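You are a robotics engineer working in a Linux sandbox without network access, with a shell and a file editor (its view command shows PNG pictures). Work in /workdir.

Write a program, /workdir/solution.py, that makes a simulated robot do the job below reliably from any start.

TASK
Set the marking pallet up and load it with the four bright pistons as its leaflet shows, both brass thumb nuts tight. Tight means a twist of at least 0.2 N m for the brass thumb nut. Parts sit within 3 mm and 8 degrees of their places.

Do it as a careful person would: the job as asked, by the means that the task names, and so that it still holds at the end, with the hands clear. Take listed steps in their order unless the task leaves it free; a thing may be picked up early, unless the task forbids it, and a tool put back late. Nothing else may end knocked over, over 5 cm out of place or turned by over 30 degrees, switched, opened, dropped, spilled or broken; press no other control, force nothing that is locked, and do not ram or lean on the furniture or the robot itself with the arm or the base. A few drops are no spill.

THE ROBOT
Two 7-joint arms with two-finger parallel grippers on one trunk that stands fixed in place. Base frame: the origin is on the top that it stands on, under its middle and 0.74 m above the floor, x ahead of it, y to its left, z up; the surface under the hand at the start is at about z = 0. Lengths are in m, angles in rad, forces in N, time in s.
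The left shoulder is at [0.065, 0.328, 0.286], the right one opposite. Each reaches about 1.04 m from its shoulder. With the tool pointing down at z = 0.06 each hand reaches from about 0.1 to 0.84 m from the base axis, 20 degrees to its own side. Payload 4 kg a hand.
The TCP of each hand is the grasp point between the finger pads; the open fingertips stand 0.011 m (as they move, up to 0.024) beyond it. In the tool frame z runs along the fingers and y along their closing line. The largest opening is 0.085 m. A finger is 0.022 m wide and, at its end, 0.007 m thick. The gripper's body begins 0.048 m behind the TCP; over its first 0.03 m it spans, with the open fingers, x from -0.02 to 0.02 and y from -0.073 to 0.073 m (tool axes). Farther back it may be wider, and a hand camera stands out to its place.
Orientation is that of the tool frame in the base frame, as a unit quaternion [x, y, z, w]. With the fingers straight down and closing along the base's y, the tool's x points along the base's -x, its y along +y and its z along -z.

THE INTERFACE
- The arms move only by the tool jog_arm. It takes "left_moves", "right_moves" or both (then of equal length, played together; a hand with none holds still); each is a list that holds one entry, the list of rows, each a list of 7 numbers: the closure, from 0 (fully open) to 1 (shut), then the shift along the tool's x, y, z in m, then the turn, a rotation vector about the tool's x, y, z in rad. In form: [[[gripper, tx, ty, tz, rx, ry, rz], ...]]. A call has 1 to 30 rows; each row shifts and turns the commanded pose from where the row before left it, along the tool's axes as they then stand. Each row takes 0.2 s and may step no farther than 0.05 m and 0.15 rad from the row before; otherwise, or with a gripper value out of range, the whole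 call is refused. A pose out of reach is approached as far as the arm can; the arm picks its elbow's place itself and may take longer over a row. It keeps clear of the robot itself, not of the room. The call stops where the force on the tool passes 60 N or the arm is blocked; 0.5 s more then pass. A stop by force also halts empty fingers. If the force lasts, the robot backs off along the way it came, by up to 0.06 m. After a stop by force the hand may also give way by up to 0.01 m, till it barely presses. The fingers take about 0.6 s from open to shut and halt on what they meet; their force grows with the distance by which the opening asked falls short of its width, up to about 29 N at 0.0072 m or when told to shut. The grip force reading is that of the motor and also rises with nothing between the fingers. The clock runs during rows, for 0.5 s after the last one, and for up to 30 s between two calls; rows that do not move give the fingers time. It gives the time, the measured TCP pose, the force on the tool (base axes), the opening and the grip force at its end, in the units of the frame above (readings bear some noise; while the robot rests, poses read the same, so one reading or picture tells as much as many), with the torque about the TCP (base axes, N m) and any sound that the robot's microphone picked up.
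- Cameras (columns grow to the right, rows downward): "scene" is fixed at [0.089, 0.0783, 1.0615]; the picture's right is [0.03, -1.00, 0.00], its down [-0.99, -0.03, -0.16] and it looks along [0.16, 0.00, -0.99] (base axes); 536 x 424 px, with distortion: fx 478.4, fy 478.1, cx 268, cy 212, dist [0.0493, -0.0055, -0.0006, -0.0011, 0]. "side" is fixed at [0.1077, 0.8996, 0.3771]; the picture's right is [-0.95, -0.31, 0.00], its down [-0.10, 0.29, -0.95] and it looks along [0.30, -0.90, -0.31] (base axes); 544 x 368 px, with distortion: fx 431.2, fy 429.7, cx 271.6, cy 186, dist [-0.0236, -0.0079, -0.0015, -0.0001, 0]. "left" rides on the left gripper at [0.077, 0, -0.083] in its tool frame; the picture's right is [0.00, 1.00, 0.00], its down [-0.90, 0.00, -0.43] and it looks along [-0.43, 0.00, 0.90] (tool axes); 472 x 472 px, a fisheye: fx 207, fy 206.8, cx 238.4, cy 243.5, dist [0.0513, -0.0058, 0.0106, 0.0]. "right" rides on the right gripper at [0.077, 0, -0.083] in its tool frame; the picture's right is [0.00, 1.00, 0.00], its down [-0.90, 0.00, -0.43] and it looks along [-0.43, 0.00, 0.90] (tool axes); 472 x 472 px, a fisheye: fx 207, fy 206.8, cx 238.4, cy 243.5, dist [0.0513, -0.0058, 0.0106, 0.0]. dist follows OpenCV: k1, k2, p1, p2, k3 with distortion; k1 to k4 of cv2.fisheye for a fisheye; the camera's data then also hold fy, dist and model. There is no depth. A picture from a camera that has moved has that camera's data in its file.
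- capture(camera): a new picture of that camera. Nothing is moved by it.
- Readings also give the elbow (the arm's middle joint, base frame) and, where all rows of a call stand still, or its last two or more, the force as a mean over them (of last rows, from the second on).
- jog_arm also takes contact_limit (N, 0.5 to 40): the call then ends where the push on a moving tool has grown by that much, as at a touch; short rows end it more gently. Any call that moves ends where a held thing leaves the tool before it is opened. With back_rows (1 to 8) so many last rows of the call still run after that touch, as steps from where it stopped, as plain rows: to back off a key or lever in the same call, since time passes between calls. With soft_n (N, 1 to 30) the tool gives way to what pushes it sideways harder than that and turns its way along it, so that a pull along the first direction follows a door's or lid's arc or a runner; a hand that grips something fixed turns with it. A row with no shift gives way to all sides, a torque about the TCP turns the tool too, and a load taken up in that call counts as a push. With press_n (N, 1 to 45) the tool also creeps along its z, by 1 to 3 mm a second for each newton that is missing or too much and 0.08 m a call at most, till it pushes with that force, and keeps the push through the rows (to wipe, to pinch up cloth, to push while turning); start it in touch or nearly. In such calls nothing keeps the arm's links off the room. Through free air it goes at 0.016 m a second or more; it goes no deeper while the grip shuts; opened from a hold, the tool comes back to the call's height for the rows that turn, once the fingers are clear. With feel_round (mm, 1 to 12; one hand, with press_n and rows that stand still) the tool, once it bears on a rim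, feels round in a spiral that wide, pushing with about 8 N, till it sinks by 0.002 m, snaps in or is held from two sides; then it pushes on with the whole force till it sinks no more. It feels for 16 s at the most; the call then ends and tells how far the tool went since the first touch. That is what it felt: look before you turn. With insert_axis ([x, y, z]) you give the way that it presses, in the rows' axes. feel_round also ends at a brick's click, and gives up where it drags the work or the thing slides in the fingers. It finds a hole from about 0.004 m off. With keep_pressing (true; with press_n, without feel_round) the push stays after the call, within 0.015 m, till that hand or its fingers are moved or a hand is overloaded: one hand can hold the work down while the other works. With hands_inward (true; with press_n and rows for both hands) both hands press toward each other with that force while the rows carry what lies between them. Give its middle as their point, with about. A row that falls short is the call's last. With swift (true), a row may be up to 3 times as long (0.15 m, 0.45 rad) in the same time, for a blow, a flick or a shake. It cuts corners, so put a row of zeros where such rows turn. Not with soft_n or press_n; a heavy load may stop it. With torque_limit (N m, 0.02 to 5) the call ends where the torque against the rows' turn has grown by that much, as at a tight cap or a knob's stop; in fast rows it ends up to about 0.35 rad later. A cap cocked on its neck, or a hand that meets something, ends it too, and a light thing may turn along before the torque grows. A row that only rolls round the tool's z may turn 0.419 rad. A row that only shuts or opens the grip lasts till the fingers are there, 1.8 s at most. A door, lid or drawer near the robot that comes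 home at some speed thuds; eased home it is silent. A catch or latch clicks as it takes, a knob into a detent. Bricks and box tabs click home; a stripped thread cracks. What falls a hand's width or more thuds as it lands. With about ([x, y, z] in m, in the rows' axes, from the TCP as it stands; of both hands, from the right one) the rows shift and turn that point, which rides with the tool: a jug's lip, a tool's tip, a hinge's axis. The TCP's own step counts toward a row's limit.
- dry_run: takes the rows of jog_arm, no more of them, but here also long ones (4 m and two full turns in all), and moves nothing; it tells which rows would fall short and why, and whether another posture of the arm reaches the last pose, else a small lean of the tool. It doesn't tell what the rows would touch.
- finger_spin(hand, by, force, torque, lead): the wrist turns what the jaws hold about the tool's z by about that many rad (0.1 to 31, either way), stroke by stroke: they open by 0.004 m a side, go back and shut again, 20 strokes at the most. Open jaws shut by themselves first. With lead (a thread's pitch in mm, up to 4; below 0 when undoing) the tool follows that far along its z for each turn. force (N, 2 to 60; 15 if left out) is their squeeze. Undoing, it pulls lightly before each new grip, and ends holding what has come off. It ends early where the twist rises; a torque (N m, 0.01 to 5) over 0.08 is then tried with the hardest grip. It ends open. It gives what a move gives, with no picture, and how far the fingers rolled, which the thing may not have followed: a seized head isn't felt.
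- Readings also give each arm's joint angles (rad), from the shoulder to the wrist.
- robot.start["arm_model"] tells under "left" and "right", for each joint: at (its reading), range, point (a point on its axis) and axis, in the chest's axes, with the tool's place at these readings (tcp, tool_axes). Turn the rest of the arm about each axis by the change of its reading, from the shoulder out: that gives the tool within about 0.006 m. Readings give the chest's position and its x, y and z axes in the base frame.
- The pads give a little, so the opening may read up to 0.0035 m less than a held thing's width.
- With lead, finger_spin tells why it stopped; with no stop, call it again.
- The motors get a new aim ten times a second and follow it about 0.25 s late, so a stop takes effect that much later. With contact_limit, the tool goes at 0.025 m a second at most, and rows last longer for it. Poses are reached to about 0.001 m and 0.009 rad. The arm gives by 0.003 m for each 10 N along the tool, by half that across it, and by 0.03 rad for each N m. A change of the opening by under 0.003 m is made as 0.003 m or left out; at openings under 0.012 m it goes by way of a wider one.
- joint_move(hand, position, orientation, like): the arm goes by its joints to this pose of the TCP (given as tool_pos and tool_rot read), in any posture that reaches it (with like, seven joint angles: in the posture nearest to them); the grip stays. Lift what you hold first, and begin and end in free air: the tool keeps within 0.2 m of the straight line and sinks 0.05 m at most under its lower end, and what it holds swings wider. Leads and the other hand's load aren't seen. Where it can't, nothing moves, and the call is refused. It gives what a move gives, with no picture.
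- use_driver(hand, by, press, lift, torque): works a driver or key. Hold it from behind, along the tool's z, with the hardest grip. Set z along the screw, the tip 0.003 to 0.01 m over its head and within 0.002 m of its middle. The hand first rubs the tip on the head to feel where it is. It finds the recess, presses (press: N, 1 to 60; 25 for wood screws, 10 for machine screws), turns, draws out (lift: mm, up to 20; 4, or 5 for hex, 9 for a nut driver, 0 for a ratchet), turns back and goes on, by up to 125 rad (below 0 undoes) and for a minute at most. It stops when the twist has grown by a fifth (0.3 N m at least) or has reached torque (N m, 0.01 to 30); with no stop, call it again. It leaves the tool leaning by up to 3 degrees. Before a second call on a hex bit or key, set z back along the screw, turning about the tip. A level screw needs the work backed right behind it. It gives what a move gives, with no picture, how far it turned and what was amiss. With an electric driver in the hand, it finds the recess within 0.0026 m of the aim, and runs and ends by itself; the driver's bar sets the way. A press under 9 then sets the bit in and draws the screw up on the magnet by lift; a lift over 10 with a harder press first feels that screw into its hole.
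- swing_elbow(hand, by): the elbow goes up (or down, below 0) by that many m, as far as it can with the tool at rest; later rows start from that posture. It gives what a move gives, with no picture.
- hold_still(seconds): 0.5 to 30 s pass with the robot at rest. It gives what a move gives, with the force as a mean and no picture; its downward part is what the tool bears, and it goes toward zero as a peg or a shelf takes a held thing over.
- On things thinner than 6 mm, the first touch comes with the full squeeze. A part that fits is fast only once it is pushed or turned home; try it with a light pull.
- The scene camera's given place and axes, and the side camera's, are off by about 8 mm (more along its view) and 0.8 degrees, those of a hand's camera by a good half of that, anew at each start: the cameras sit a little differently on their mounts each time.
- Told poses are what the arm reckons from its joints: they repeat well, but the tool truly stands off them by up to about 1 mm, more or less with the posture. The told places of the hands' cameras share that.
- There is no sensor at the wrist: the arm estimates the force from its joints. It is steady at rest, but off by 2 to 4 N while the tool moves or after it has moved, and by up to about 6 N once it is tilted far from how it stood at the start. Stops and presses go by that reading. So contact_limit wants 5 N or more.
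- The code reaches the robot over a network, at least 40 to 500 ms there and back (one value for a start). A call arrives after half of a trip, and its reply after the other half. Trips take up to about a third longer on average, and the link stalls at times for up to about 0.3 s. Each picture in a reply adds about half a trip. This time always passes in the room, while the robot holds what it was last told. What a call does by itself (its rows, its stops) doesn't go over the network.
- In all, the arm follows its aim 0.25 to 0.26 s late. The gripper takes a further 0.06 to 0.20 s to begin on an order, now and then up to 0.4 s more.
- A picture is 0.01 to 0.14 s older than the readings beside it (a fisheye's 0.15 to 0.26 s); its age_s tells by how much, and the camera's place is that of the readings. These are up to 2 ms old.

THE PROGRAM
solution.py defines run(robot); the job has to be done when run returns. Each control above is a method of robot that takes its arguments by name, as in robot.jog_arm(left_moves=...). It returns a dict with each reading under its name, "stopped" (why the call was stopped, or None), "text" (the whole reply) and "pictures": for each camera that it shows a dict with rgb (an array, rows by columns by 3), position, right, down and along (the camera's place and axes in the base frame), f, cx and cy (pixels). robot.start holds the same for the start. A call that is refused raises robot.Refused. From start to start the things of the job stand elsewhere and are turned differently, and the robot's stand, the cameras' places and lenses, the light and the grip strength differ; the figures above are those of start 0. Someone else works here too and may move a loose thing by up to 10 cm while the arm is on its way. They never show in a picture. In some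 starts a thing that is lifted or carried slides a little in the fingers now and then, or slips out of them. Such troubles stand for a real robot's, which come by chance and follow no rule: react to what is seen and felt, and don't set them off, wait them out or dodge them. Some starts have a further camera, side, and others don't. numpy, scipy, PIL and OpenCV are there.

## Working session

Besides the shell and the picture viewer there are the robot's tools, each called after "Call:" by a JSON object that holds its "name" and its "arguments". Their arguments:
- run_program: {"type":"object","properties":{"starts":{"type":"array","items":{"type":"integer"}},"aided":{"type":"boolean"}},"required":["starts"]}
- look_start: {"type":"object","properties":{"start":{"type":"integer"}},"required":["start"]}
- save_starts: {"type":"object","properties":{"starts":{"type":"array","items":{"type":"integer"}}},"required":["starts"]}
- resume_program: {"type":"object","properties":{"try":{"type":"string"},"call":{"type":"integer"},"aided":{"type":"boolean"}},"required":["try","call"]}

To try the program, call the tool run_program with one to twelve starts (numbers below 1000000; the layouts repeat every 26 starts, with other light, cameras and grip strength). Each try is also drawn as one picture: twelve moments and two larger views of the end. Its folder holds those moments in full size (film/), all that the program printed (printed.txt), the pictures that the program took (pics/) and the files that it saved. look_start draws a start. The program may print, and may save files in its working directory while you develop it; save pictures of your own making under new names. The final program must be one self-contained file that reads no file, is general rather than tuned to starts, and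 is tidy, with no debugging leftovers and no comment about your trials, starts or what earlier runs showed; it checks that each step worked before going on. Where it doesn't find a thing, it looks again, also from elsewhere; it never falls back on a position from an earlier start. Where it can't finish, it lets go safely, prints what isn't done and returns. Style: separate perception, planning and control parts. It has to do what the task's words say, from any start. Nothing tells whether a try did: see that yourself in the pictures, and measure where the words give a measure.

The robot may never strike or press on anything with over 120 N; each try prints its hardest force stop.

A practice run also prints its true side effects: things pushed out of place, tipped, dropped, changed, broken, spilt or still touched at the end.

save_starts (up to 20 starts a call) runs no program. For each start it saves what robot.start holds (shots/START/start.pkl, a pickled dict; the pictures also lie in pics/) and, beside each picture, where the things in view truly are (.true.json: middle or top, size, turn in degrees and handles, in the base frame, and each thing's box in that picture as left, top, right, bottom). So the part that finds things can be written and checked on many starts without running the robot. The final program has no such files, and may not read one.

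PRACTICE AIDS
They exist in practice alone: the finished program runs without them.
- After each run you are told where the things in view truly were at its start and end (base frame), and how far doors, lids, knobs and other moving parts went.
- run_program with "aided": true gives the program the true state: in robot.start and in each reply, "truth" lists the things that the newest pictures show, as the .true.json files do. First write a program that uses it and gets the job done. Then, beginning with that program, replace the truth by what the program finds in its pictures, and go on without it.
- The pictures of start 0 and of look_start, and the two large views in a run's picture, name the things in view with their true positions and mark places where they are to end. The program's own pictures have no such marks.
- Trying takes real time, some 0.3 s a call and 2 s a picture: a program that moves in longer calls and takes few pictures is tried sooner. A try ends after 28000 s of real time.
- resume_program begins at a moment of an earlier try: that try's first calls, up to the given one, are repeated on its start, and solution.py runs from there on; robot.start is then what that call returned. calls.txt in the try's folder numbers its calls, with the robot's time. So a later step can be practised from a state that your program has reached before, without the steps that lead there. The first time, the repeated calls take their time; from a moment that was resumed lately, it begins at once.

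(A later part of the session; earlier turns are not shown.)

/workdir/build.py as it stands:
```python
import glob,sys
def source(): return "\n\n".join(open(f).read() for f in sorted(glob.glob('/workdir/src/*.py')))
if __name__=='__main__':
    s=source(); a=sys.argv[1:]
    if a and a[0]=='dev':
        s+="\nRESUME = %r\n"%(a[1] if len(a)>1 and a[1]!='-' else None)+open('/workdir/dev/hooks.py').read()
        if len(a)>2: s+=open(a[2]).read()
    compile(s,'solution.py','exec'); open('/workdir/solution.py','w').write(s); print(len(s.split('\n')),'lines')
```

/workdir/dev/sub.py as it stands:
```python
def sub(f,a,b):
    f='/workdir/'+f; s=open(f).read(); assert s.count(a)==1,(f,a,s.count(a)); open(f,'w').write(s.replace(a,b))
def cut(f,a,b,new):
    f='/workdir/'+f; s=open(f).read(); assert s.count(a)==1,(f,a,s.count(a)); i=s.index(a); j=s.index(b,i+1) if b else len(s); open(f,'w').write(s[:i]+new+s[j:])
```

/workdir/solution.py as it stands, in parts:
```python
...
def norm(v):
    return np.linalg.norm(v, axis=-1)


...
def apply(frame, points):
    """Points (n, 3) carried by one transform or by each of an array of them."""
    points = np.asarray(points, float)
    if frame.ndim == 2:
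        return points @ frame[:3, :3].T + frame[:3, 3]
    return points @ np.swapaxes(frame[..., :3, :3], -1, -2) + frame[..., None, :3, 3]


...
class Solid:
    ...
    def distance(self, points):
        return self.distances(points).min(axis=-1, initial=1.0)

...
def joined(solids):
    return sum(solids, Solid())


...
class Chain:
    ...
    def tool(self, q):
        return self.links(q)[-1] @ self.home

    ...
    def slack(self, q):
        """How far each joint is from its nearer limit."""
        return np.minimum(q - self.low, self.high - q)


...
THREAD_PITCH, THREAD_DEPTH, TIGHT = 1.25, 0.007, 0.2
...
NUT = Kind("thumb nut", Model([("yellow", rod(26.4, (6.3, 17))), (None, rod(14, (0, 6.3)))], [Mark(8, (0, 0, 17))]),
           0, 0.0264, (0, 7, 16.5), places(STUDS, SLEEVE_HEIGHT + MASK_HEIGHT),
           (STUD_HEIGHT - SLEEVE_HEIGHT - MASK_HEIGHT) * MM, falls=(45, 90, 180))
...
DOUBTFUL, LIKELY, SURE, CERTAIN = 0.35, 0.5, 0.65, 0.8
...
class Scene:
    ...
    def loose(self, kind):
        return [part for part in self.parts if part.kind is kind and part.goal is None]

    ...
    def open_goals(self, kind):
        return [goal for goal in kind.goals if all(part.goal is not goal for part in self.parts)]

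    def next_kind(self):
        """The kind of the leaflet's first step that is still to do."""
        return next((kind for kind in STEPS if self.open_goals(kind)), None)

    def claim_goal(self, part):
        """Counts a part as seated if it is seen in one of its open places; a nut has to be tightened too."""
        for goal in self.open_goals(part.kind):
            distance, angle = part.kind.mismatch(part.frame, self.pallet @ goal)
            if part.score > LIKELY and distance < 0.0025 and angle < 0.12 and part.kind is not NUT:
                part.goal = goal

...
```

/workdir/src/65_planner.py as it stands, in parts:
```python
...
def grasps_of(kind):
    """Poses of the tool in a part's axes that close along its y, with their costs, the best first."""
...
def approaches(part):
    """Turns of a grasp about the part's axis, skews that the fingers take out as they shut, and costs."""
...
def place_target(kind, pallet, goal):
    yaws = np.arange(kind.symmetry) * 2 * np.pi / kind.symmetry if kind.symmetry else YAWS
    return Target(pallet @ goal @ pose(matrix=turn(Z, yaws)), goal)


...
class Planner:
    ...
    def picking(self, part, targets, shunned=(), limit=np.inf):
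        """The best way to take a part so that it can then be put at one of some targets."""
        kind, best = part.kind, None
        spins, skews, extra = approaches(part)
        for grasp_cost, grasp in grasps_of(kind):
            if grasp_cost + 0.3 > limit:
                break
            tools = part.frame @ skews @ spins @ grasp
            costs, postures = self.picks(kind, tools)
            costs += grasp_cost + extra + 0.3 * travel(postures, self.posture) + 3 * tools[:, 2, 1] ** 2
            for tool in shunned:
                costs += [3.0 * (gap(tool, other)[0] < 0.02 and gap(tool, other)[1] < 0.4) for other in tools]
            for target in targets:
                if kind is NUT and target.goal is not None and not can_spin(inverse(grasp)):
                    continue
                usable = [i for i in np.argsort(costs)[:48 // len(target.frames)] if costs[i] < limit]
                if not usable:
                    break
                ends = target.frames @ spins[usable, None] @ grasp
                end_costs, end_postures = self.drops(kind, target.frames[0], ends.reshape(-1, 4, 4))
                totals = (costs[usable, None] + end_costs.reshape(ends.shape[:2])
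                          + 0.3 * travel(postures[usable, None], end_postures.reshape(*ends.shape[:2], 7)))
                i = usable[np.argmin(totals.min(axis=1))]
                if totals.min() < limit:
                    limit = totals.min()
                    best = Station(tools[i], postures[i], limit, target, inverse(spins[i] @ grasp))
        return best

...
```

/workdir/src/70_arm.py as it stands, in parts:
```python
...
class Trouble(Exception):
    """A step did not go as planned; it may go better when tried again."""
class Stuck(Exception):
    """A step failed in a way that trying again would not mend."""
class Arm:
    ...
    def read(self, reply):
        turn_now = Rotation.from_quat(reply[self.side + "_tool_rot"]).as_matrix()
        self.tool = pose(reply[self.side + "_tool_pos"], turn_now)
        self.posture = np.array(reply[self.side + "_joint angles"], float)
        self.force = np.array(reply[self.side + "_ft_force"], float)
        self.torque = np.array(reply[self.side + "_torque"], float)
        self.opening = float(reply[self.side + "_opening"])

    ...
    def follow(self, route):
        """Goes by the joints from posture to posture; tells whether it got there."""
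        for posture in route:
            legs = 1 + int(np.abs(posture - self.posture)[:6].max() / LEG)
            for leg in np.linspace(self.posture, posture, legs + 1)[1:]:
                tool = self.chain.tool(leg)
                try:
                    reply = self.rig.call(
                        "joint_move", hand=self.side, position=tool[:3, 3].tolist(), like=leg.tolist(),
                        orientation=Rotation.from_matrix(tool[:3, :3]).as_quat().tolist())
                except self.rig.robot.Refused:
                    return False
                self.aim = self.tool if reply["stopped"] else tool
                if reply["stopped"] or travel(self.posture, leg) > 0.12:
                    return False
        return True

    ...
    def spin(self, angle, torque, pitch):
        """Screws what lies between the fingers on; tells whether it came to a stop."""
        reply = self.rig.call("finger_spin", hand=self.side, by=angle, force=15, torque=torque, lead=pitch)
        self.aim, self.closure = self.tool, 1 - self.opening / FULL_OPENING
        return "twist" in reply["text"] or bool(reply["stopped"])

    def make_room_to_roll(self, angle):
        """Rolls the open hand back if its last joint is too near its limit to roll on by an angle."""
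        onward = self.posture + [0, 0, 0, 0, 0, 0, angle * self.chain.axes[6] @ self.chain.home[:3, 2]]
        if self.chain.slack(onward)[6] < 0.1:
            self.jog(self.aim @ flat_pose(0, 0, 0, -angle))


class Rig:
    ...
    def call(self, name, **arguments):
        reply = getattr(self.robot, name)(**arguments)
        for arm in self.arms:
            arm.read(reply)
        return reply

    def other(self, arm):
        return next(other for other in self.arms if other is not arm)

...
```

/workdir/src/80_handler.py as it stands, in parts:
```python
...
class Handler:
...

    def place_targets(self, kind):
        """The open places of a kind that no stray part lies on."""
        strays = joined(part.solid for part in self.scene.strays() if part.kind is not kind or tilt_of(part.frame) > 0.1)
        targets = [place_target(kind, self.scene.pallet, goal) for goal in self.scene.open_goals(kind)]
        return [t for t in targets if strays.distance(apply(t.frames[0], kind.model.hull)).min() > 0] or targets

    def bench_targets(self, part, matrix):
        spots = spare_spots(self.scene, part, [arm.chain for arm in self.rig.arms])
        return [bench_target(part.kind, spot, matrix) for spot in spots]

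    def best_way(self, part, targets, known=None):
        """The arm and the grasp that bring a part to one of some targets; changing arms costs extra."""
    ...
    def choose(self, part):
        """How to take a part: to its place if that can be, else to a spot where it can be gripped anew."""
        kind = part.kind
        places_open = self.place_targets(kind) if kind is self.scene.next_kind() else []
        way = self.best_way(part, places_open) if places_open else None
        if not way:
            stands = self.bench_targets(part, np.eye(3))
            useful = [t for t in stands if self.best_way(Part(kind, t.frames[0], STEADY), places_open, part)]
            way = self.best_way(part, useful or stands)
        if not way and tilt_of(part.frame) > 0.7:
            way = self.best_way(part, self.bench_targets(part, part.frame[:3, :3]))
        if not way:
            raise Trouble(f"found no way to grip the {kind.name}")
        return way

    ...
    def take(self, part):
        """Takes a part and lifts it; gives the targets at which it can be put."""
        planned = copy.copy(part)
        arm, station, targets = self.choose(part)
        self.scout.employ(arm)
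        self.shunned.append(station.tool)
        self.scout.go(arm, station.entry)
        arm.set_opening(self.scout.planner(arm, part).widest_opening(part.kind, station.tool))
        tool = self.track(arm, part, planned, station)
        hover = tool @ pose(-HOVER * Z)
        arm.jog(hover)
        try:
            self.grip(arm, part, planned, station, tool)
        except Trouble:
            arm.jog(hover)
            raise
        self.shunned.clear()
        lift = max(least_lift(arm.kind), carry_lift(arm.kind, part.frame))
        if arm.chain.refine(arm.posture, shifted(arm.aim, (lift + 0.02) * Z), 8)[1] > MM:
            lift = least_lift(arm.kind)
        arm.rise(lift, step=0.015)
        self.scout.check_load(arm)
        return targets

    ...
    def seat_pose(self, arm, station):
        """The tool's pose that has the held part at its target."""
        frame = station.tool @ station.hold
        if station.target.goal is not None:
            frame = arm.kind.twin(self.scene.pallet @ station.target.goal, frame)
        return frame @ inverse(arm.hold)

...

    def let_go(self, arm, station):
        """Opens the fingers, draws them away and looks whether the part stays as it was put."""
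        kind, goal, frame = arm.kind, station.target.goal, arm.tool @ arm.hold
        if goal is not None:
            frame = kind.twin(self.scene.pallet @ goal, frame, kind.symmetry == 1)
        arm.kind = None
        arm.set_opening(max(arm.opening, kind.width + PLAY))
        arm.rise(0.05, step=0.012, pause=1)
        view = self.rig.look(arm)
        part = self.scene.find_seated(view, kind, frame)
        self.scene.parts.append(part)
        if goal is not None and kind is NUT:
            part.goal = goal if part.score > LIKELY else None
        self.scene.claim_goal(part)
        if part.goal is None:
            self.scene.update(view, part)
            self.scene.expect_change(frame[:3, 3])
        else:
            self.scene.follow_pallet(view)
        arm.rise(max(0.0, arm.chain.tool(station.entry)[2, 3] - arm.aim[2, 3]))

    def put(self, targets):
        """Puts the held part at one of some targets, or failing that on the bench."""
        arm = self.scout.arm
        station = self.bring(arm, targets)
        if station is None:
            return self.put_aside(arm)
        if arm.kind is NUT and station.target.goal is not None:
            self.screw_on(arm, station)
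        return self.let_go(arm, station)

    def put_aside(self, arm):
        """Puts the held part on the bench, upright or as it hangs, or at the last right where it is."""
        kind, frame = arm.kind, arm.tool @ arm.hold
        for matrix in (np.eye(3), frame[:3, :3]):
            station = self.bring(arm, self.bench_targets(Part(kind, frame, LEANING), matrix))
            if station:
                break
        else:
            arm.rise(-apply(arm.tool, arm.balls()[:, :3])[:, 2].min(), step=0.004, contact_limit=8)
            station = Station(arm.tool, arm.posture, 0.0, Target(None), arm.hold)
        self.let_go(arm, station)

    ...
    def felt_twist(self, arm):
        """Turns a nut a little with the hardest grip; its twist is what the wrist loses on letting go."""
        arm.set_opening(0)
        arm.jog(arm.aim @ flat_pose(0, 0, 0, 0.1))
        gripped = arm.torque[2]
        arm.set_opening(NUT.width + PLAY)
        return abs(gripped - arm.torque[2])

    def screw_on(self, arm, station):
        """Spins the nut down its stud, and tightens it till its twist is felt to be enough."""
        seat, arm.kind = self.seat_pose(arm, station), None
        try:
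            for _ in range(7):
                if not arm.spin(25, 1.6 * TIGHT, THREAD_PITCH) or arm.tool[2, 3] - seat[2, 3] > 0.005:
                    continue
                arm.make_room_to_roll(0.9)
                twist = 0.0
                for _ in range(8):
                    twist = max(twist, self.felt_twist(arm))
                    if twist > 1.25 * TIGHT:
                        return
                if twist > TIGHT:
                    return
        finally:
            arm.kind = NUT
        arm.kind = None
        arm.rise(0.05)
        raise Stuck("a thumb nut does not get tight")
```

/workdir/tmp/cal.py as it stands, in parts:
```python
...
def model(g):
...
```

```bash
cd /workdir && cat > tmp/e.py <<'EOF'
exec(open('/workdir/dev/sub.py').read())
f='src/80_handler.py'
cut(f,'    def place_targets(self, kind):','    def bench_targets','''    def place_targets(self, part):
        """The open places for a part on which no other part lies."""
        kind, strays = part.kind, joined(other.solid for other in self.scene.strays() if other is not part)
        targets = [place_target(kind, self.scene.pallet, goal) for goal in self.scene.open_goals(kind)]
        return [t for t in targets if strays.distance(apply(t.frames[0], kind.model.hull)).min() > 0]

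''')
sub(f,'''        places_open = self.place_targets(kind) if kind is self.scene.next_kind() else []
        way = self.best_way(part, places_open) if places_open else None
''','''        places_open = self.place_targets(part) if kind is self.scene.next_kind() else []
        way = self.best_way(part, places_open)
''')
sub(f,'''    def let_go(self, arm, station):
        """Opens the fingers, draws them away and looks whether the part stays as it was put."""''','''    def let_go(self, arm, station, fast=False):
        """Opens the fingers, draws them away and, unless it was felt to be fast, looks whether the part is home."""''')
sub(f,'''        if goal is not None and kind is NUT:
            part.goal = goal if part.score > LIKELY else None
        self.scene.claim_goal(part)
''','''        if fast:
            part.goal = goal
        else:
            self.scene.claim_goal(part)
''')
cut(f,'        if station is None:\n            return self.put_aside(arm)','    def put_aside','''        if station is None:
            self.put_aside(arm)
        elif arm.kind is not NUT or station.target.goal is None:
            self.let_go(arm, station)
        else:
            self.let_go(arm, station, self.screw_on(arm, station))
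            if any(norm((nut.frame - station.target.frames[0])[:2, 3]) < 0.005 for nut in self.scene.loose(NUT)):
                raise Stuck("a thumb nut does not get tight")

''')
sub(f,'return abs(gripped - arm.torque[2])','return gripped - arm.torque[2]')
cut(f,'    def screw_on(self, arm, station):',None,'''    def screw_on(self, arm, station):
        """Spins the nut down its stud and tightens it; tells whether it is felt to be tight."""
        seat = self.seat_pose(arm, station)
        for _ in range(7):
            if arm.spin(25, 1.6 * TIGHT, THREAD_PITCH) and arm.tool[2, 3] - seat[2, 3] < 0.005:
                arm.make_room_to_roll(0.9)
                twists = []
                while len(twists) < 8 and max(twists, default=0) < 1.25 * TIGHT:
                    twists.append(self.felt_twist(arm))
                if max(twists) > TIGHT:
                    return True
        return False
''')
sub('src/70_arm.py','''        reply = getattr(self.robot, name)(**arguments)
''','''        try:
            reply = getattr(self.robot, name)(**arguments)
        except self.robot.Refused as refusal:
            raise Trouble(f"the robot refused {name}: {refusal}") from refusal
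''')
sub('src/70_arm.py','except self.rig.robot.Refused:','except Trouble:')
sub('src/70_arm.py','''        onward = self.posture + [0, 0, 0, 0, 0, 0, angle * self.chain.axes[6] @ self.chain.home[:3, 2]]
        if self.chain.slack(onward)[6] < 0.1:
''','''        if self.posture[6] + angle > self.chain.high[6] - 0.1:
''')
sub('src/65_planner.py','''        spins, skews, extra = approaches(part)
        for grasp_cost, grasp in grasps_of(kind):''','''        spins, skews, extra = approaches(part)
        for grasp_cost, grasp in grasps_of(kind) if targets else ():''')
EOF
python3 tmp/e.py && python3 build.py dev && python3 - <<'EOF'
import ast,sys,builtins
src=open('/workdir/solution.py').read()
ns={}; exec(compile(src,'s','exec'),ns)
# undefined global names
t=ast.parse(src)
names={n.id for n in ast.walk(t) if isinstance(n,ast.Name) and isinstance(n.ctx,ast.Load)}
stored={n.id for n in ast.walk(t) if isinstance(n,ast.Name) and isinstance(n.ctx,ast.Store)}|{a.arg for n in ast.walk(t) if isinstance(n,ast.arguments) for a in n.args+n.kwonlyargs+[x for x in (n.vararg,n.kwarg) if x]}
print(names-stored-set(ns)-set(dir(builtins)))
EOF
```

```text
2540 lines
{'is_free', 'refusal', 'trouble', 'call'}
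```

Call:
{"name": "run_program", "arguments": {"starts": [10,4,6]}}

```text
start 10: the program ran to its end; ended at 1200 s after 468 calls; force stops 0; side effects: none; picture: runs/020_start10/film.png
truly, at the start (base frame, m): marking pallet middle [0.379, 0.355, 0.045], turned -93.0 degrees; blue spigot middle [0.152, 0.417, 0.017], turned 65.0 degrees; index pin middle [0.589, 0.606, 0.016], turned 64.0 degrees; wide bright piston middle [0.15, 0.183, 0.023], turned 180.0 degrees; red spigot middle [0.329, 0.732, 0.018], turned -93.0 degrees; index pin middle [0.615, 0.715, 0.016], turned 26.0 degrees; narrow bright piston middle [0.272, 0.136, 0.02], turned -104.0 degrees; red spigot middle [0.325, 0.646, 0.031], turned 0.0 degrees; index pin middle [0.546, 0.641, 0.016], turned 2.0 degrees; narrow bright piston middle [0.217, 0.298, 0.02], turned 83.0 degrees; blue spigot middle [0.112, 0.661, 0.017], turned -60.0 degrees; index pin middle [0.502, 0.72, 0.016], turned -157.0 degrees; wide bright piston middle [0.206, 0.029, 0.023], turned -15.0 degrees; spacer sleeve middle [0.438, 0.67, 0.046], turned -90.0 degrees; spacer sleeve middle [0.438, 0.622, 0.046], turned -90.0 degrees; mask plate middle [0.434, 0.077, 0.013], turned -103.0 degrees
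truly, at the end (base frame, m): marking pallet middle [0.379, 0.355, 0.045], turned -93.0 degrees; blue spigot middle [0.429, 0.313, 0.025], turned 88.0 degrees; index pin middle [0.299, 0.399, 0.024], turned -45.0 degrees; wide bright piston middle [0.341, 0.398, 0.047], turned -90.0 degrees; red spigot middle [0.323, 0.318, 0.029], turned -92.0 degrees; index pin middle [0.459, 0.311, 0.024], turned 159.0 degrees; narrow bright piston middle [0.42, 0.393, 0.051], turned -94.0 degrees; red spigot middle [0.435, 0.392, 0.029], turned 87.0 degrees; index pin middle [0.295, 0.319, 0.024], turned 167.0 degrees; narrow bright piston middle [0.337, 0.317, 0.051], turned 88.0 degrees; blue spigot middle [0.329, 0.398, 0.025], turned -93.0 degrees; index pin middle [0.463, 0.39, 0.024], turned 125.0 degrees; wide bright piston middle [0.417, 0.313, 0.047], turned 89.0 degrees; spacer sleeve middle [0.382, 0.443, 0.044], turned -108.0 degrees; spacer sleeve middle [0.375, 0.267, 0.044], turned -164.0 degrees; mask plate middle [0.379, 0.355, 0.083], turned -93.0 degrees
 151.6] e[-0.3 -0.4  0.8] F[-0.8 -0.6 -0.5] op 26.8 t 1000 
== PUT (374.9 267.3 73.5) yaw 27.2 tilt 0.0 cost 0.5
  #450 l joint  [374.7 267.3 150.7] e F[-1.4  1.7  0.6] op 26.8 t 1004 
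  #451 l jog_a  [374.8 267.5 150.4] e[0.2 0.2 0.2] F[-1.4  1.7  0.5] op 26.8 t 1005 
  #452 capture
     held sup 0.85 n 66 shift [-0.3  0.5  0.1] rot [0.  0.6 0. ]
     pallet sup 0.96 n 134 d [ 0.3 -0.1  0. ] r [-0.  -0.   0.1]
  #453 l jog_a  [375.2 267.8 150.2] e[0.2 0.1 0. ] F[ 0.8  1.  -2. ] op 26.8 t 1006 
  #454 l jog_a {'contact_limit': 12} [374.7 267.7 126.7] e[-0.3  0.  -0.6] F[ 0.5  0.1 -0.1] op 26.8 t 1008 
  #455 capture
     held sup 0.84 n 75 shift [-0.2  0.2 -0.2] rot [ 0.1  0.3 -0. ]
     pallet sup 0.98 n 128 d [ 0.1 -0.  -0. ] r [ 0.  -0.   0.1]
  #456 l jog_a  [374.9 267.5 122. ] e[-0.4 -0.4 -0.1] F[0.  1.4 0.1] op 26.8 t 1009 
  #457 l jog_a {'contact_limit': 8.0} [375.2 267.6 111.8] e[-0.1 -0.3  2.2] F[-0.1 -0.7  0.2] op 26.0 t 1010 stopped in row 5: TOUCH
  #458 l finge {'by': 25, 'force': 15, 'torque': 0.32000000000000006, 'lead': 1.25} [374.7 267.9 107.7] e F[0.1 0.7 0.5] op 39.2 t 1075 fingers rolled: 16.93 | strokes: 6
  #459 l finge {'by': 25, 'force': 15, 'torque': 0.32000000000000006, 'lead': 1.25} [374.5 266.8 105. ] e F[-1.7 -1.6 -0.4] op 39.2 t 1147 fingers rolled: 15.708 | strokes: 6
  #460 l finge {'by': 25, 'force': 15, 'torque': 0.32000000000000006, 'lead': 1.25} [374.2 267.3 104.7] e F[-0.5 -0.3  2. ] op 39.2 t 1186 fingers rolled: 5.411 | strokes: 4 | stopped: the twist at the wrist rose to the torque asked for
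  #461 l jog_a  [374.2 267.3 104.7] e[0. 0. 0.] F[-0.3  0.   2. ] op 26.0 t 1188 
  #462 l jog_a  [374.6 267.7 104.6] e[ 0.4  0.4 -0.1] F[-0.4 -1.3  0.8] op 26.0 t 1188 
  #463 l jog_a  [374.5 267.7 104.5] e[ 0.3  0.4 -0.2] F[-1.3  0.   1.3] op 35.2 t 1190 
== TWIST 0.630
  #464 l jog_a  [374.6 267.7 104.5] e[ 0.4  0.4 -0.2] F[-1.3 -0.1  1.3] op 35.2 t 1190 
  #465 l jog_a  [373.9 267.5 154.8] e[-0.3  0.2  0.1] F[ 0.3 -1.2 -0.9] op 35.2 t 1192 
  #466 capture
     seated thumb nut (374.6 266.8 73.9) yaw -137.8 tilt 0.1 sc 0.83 gr 0.93 S vs release d [0.4 0.  0.4] r [ 0.1  0.  -0. ] vs goal d [ 0.3 -0.3  0.4] r [ 0.1 -0.  -0. ]
     pallet sup 0.97 n 226 d [0.8 0.2 0.4] r [-0.1  0.1 -0.2]
  #467 l jog_a  [373.8 267.5 154.6] e[-0.4  0.2 -0.1] F[ 0.2 -1.2 -0.9] op 35.2 t 1193 
  #468 l joint  [308.  623.2 497.5] e F[-0.2 -0.5 -0.8] op 35.2 t 1200 
The pallet is set up and loaded; both nuts are tight.
real 1001 s cpu 80 s calls 468

start 4: the program ran to its end; ended at 839 s after 312 calls; force stops 0; side effects: none; picture: runs/020_start4/film.png
truly, at the start (base frame, m): marking pallet middle [0.359, 0.269, 0.045], turned -92.0 degrees; blue spigot middle [0.255, 0.548, 0.027], turned 0.0 degrees; index pin middle [0.524, 0.468, 0.008], turned -122.0 degrees; wide bright piston middle [0.248, 0.104, 0.023], turned 120.0 degrees; red spigot middle [0.167, 0.326, 0.018], turned -97.0 degrees; index pin middle [0.349, 0.623, 0.016], turned -109.0 degrees; narrow bright piston middle [0.132, 0.213, 0.02], turned -32.0 degrees; red spigot middle [0.138, 0.451, 0.018], turned -164.0 degrees; index pin middle [0.177, 0.52, 0.016], turned -73.0 degrees; narrow bright piston middle [0.159, 0.028, 0.02], turned -103.0 degrees; blue spigot middle [0.325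, 0.451, 0.027], turned 0.0 degrees; index pin middle [0.29, 0.642, 0.016], turned -129.0 degrees; wide bright piston middle [0.111, -0.072, 0.023], turned -157.0 degrees; spacer sleeve middle [0.438, 0.57, 0.046], turned -90.0 degrees; spacer sleeve middle [0.438, 0.522, 0.046], turned -90.0 degrees; mask plate middle [0.428, -0.019, 0.013], turned -76.0 degrees
truly, at the end (base frame, m): marking pallet middle [0.359, 0.268, 0.045], turned -92.0 degrees; blue spigot middle [0.411, 0.226, 0.025], turned 87.0 degrees; index pin middle [0.296, 0.024, 0.007], turned 120.0 degrees; wide bright piston middle [0.248, 0.104, 0.023], turned 120.0 degrees; red spigot middle [0.304, 0.231, 0.029], turned -93.0 degrees; index pin middle [0.276, 0.232, 0.024], turned -65.0 degrees; narrow bright piston middle [0.132, 0.213, 0.02], turned -32.0 degrees; red spigot middle [0.415, 0.306, 0.029], turned 88.0 degrees; index pin middle [0.44, 0.225, 0.024], turned -148.0 degrees; narrow bright piston middle [0.159, 0.028, 0.02], turned -103.0 degrees; blue spigot middle [0.309, 0.31, 0.025], turned -92.0 degrees; index pin middle [0.443, 0.305, 0.024], turned 170.0 degrees; wide bright piston middle [0.117, -0.068, 0.023], turned -158.0 degrees; spacer sleeve middle [0.438, 0.57, 0.046], turned -90.0 degrees; spacer sleeve middle [0.438, 0.522, 0.046], turned -90.0 degrees; mask plate middle [0.428, -0.019, 0.013], turned -76.0 degrees
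goal 3.1s
  #290 l joint  [228.3 -13.3  91.7] e F[-0.8  1.   0.1] op 22.9 t 785 
  #291 REFUSED joint_move it found no way there; nothing moved
  #292 l jog_a {'contact_limit': 12} [228.3 -13.1 121.7] e[-0.   0.4  0.2] F[-0.1  1.1 -0.3] op 22.9 t 788 
  #293 REFUSED joint_move it found no way there; nothing moved
  #294 l jog_a {'contact_limit': 12} [228.2 -12.8 150.8] e[-0.1  0.7 -0.7] F[-0.3  1.3 -1.2] op 22.9 t 791 
  #295 REFUSED joint_move it found no way there; nothing moved
  #296 l jog_a {'contact_limit': 12} [228.1 -12.7 180.8] e[-0.2  0.8 -0.7] F[ 0.1  2.6 -0.4] op 22.9 t 794 
found no way for the arm
== STATE 296 index pin
== PICK index pin (297.8 23.9 7.7) yaw -59.8 tilt 90.7 sc 1.02 gr 0.93 L left cost 9.7 pitch 40 goal 4.6s
  #297 l joint  [231.6 -14.5  71.1] e F[-1.5  0.9  0.6] op 22.9 t 803 
  #298 l jog_a  [231.5 -14.5  71.1] e[-0.2  0.  -0.2] F[-1.5  1.   0.6] op 39.7 t 805 
  #299 capture
     focus index pin (297.7 23.8 7.3) yaw -59.8 tilt 91.5 sc 1.05 gr 0.93 L d [-0.  -0.4  0.2] r [ 0.9  0.  -0. ]
  #300 l jog_a  [230.6 -15.2  69.8] e[-0.2 -0.1  0.1] F[-1.2  1.2  0.4] op 39.7 t 807 
  #301 l jog_a {'contact_limit': 9} [243.3  -7.8  60.1] e[-34.9 -20.3  33.9] F[-1.8  1.4  2.7] op 39.7 t 809 stopped in row 6: TOUCH
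  #302 l jog_a  [230.7 -14.4  69.2] e[-0.1  0.7 -0.5] F[-0.1  2.   0.2] op 39.7 t 810 
the fingers met something on their way to the index pin
== STATE 302 index pin
== PICK index pin (297.7 23.8 7.3) yaw -59.8 tilt 91.5 sc 1.05 gr 0.93 L left cost 11.3 pitch 30 goal 5.1s
  #303 l joint  [227.8 -13.8  89.7] e F[-1.8  2.8 -0.3] op 39.7 t 821 
  #304 REFUSED joint_move it found no way there; nothing moved
  #305 l jog_a {'contact_limit': 12} [227.5 -13.7 120.5] e[-0.4 -0.1  0.7] F[-2.3  0.3  0.2] op 39.7 t 824 
  #306 REFUSED joint_move it found no way there; nothing moved
  #307 l jog_a {'contact_limit': 12} [227.2 -13.2 150. ] e[-0.7  0.4  0.2] F[-1.9 -1.   1.2] op 39.7 t 826 
  #308 REFUSED joint_move it found no way there; nothing moved
  #309 l jog_a {'contact_limit': 12} [227.2 -12.9 180.3] e[-0.7  0.7  0.5] F[-1.  -1.   0.9] op 39.7 t 829 
found no way for the arm
  #310 l joint  [412.4 156.4 256.5] e F[-0.6  2.4  0.1] op 39.7 t 832 
  #311 l joint  [452.9 411.1 362.1] e F[ 1.1  3.2 -2.7] op 39.7 t 836 
  #312 l joint  [307.6 623.9 497.3] e F[-0.7  1.6  0.8] op 39.7 t 839 
Not done: 1 x index pin, 2 x wide piston, 2 x narrow piston, 1 x key, 2 x spacer sleeve, 1 x mask plate, 2 x thumb nut
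real 529 s cpu 137 s calls 312

start 6: the program ran to its end; ended at 921 s after 456 calls; force stops 0; side effects: none; picture: runs/020_start6/film.png
truly, at the start (base frame, m): marking pallet middle [0.245, 0.46, 0.045], turned -90.0 degrees; blue spigot middle [0.024, 0.533, 0.017], turned 35.0 degrees; index pin middle [0.085, 0.72, 0.016], turned -38.0 degrees; wide bright piston middle [0.161, 0.271, 0.023], turned 52.0 degrees; red spigot middle [0.086, 0.641, 0.023], turned 117.0 degrees; index pin middle [0.408, 0.455, 0.016], turned 66.0 degrees; narrow bright piston middle [0.029, 0.239, 0.02], turned 62.0 degrees; red spigot middle [-0.009, 0.767, 0.018], turned -104.0 degrees; index pin middle [0.231, 0.828, 0.016], turned -117.0 degrees; narrow bright piston middle [0.043, 0.43, 0.02], turned 118.0 degrees; blue spigot middle [0.547, 0.778, 0.017], turned -80.0 degrees; index pin middle [0.439, 0.756, 0.016], turned -1.0 degrees; wide bright piston middle [0.153, 0.151, 0.023], turned 30.0 degrees; spacer sleeve middle [0.338, 0.77, 0.046], turned -90.0 degrees; spacer sleeve middle [0.338, 0.722, 0.046], turned -90.0 degrees; mask plate middle [0.357, 0.222, 0.013], turned -90.0 degrees
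truly, at the end (base frame, m): marking pallet middle [0.245, 0.46, 0.045], turned -90.0 degrees; blue spigot middle [0.297, 0.42, 0.025], turned 90.0 degrees; index pin middle [0.327, 0.42, 0.024], turned -82.0 degrees; wide bright piston middle [0.285, 0.42, 0.047], turned 90.0 degrees; red spigot middle [0.191, 0.42, 0.029], turned -90.0 degrees; index pin middle [0.327, 0.501, 0.024], turned -171.0 degrees; narrow bright piston middle [0.285, 0.5, 0.051], turned 95.0 degrees; red spigot middle [0.299, 0.5, 0.029], turned 92.0 degrees; index pin middle [0.164, 0.5, 0.024], turned 63.0 degrees; narrow bright piston middle [0.205, 0.419, 0.051], turned 86.0 degrees; blue spigot middle [0.193, 0.5, 0.025], turned -90.0 degrees; index pin middle [0.163, 0.42, 0.024], turned -136.0 degrees; wide bright piston middle [0.206, 0.5, 0.047], turned 91.0 degrees; spacer sleeve middle [0.338, 0.77, 0.046], turned -90.0 degrees; spacer sleeve middle [0.338, 0.722, 0.046], turned -90.0 degrees; mask plate middle [0.357, 0.222, 0.013], turned -90.0 degrees
99 gr 0.84 S d [ 0.1  0.  -0. ] r [ 0.  -0.  -0.2]
  #436 l jog_a  [ 58.  758.8 165.9] e[-1.  -1.5 -0.2] F[1.1 0.9 0.9] op 14.7 t 888 
== STATE 436 key
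== PICK key (59.1 758.0 0.3) yaw -152.0 tilt 0.2 sc 0.99 gr 0.84 S left cost 0.0 pitch 0 STAGE 0.1s
  #437 l joint  [ 59.3 758.4 115.5] e F[0.7 0.  1.8] op 14.7 t 889 
  #438 l jog_a  [ 59.2 758.4 115.8] e[-0.   0.1 -0.4] F[0.8 0.  1.9] op 32.0 t 890 
  #439 capture
     focus key (58.9 758.3 0.3) yaw -152.0 tilt 0.2 sc 1.00 gr 0.93 S d [ 0.1 -0.3  0. ] r [-0.  0.  0.]
  #440 l jog_a  [ 59.2 758.4 115.7] e[ 0.2 -0.2 -0.5] F[0.7 0.  1.9] op 32.0 t 892 
  #441 l jog_a {'contact_limit': 9} [ 58.9 758.4  45.3] e[-0.1 -0.  -0.9] F[ 1.2 -0.5  0.2] op 32.0 t 895 
  #442 capture
     focus key (59.4 758.4 0.3) yaw -150.6 tilt 0.2 sc 0.95 gr 0.64 S d [-0.4  0.1  0. ] r [0.  0.  1.4]
  #443 l jog_a  [ 58.9 758.5  45.3] e[-0.1  0.1 -0.9] F[ 1.2 -0.4  0.4] op 6.0 t 897 
  #444 l jog_a  [ 58.9 758.6 166.3] e[-0.1  0.2  0.3] F[ 0.8  0.9 -1. ] op 6.0 t 900 
== PUT (60.0 760.0 0.0) yaw -150.0 tilt 0.0 cost 0.0
  #445 l joint  [ 59.9 760.  165.1] e F[ 0.4  0.4 -0.2] op 6.0 t 900 
  #446 l jog_a  [ 60.1 759.8 165.2] e[0.5 0.1 0.2] F[ 0.4  0.6 -0.3] op 6.0 t 901 
  #447 capture
     held sup 0.94 n 62 shift [ 0.  -0.4  1.1] rot [-0.3  0.8 -0.7]
     pallet sup 0.89 n 211 d [ 0.1 -0.4 -0.2] r [-0.1 -0.  -0.2]
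  #448 l jog_a  [ 58.7 759.8 165.2] e[-0.3 -0.2  0.2] F[0.9 1.1 0.5] op 6.0 t 902 
  #449 l jog_a {'contact_limit': 12} [ 59.1 759.2  52.6] e[ 0.1 -0.8 -0.5] F[-0.1  0.6  1.9] op 6.0 t 908 
  #450 capture
     held sup 0.90 n 63 shift [-0.1 -0.2 -0.4] rot [-0.2  0.2 -0. ]
     pallet sup 0.94 n 128 d [-0.2  0.4 -0.4] r [-0.1 -0.   0.1]
  #451 l jog_a {'contact_limit': 8.0} [ 58.6 759.8  45.4] e[-0.4 -0.2  5.8] F[ 0.3 -0.3  2.2] op 6.0 t 910 stopped in row 5: TOUCH
  #452 l jog_a  [ 58.7 759.8  45.3] e[-0.3 -0.2 -0.1] F[0.3 0.1 1.6] op 14.7 t 911 
  #453 l jog_a  [ 58.9 759.3  95.6] e[-0.1 -0.7  0.2] F[ 0.5  0.3 -0.2] op 14.7 t 913 
  #454 capture
     seated key (59.7 759.3 -0.1) yaw -150.9 tilt 0.2 sc 0.93 gr 0.93 S vs release d [0.4 0.4 0.1] r [ 0.  0. -1.] vs goal 
     focus key (59.5 759.1 -0.1) yaw -151.0 tilt 0.2 sc 0.97 gr 0.84 S d [0.3 0.  0. ] r [-0.   0.  -0.1]
  #455 l jog_a  [ 59.1 759.5 165.8] e[ 0.1 -0.5  0.8] F[ 0.1 -0.3  0.2] op 14.7 t 915 
  #456 l joint  [307.8 623.7 497.4] e F[1.5 0.9 0.6] op 14.7 t 921 
Not done: 1 x key, 2 x spacer sleeve, 1 x mask plate, 2 x thumb nut
real 585 s cpu 107 s calls 456
```

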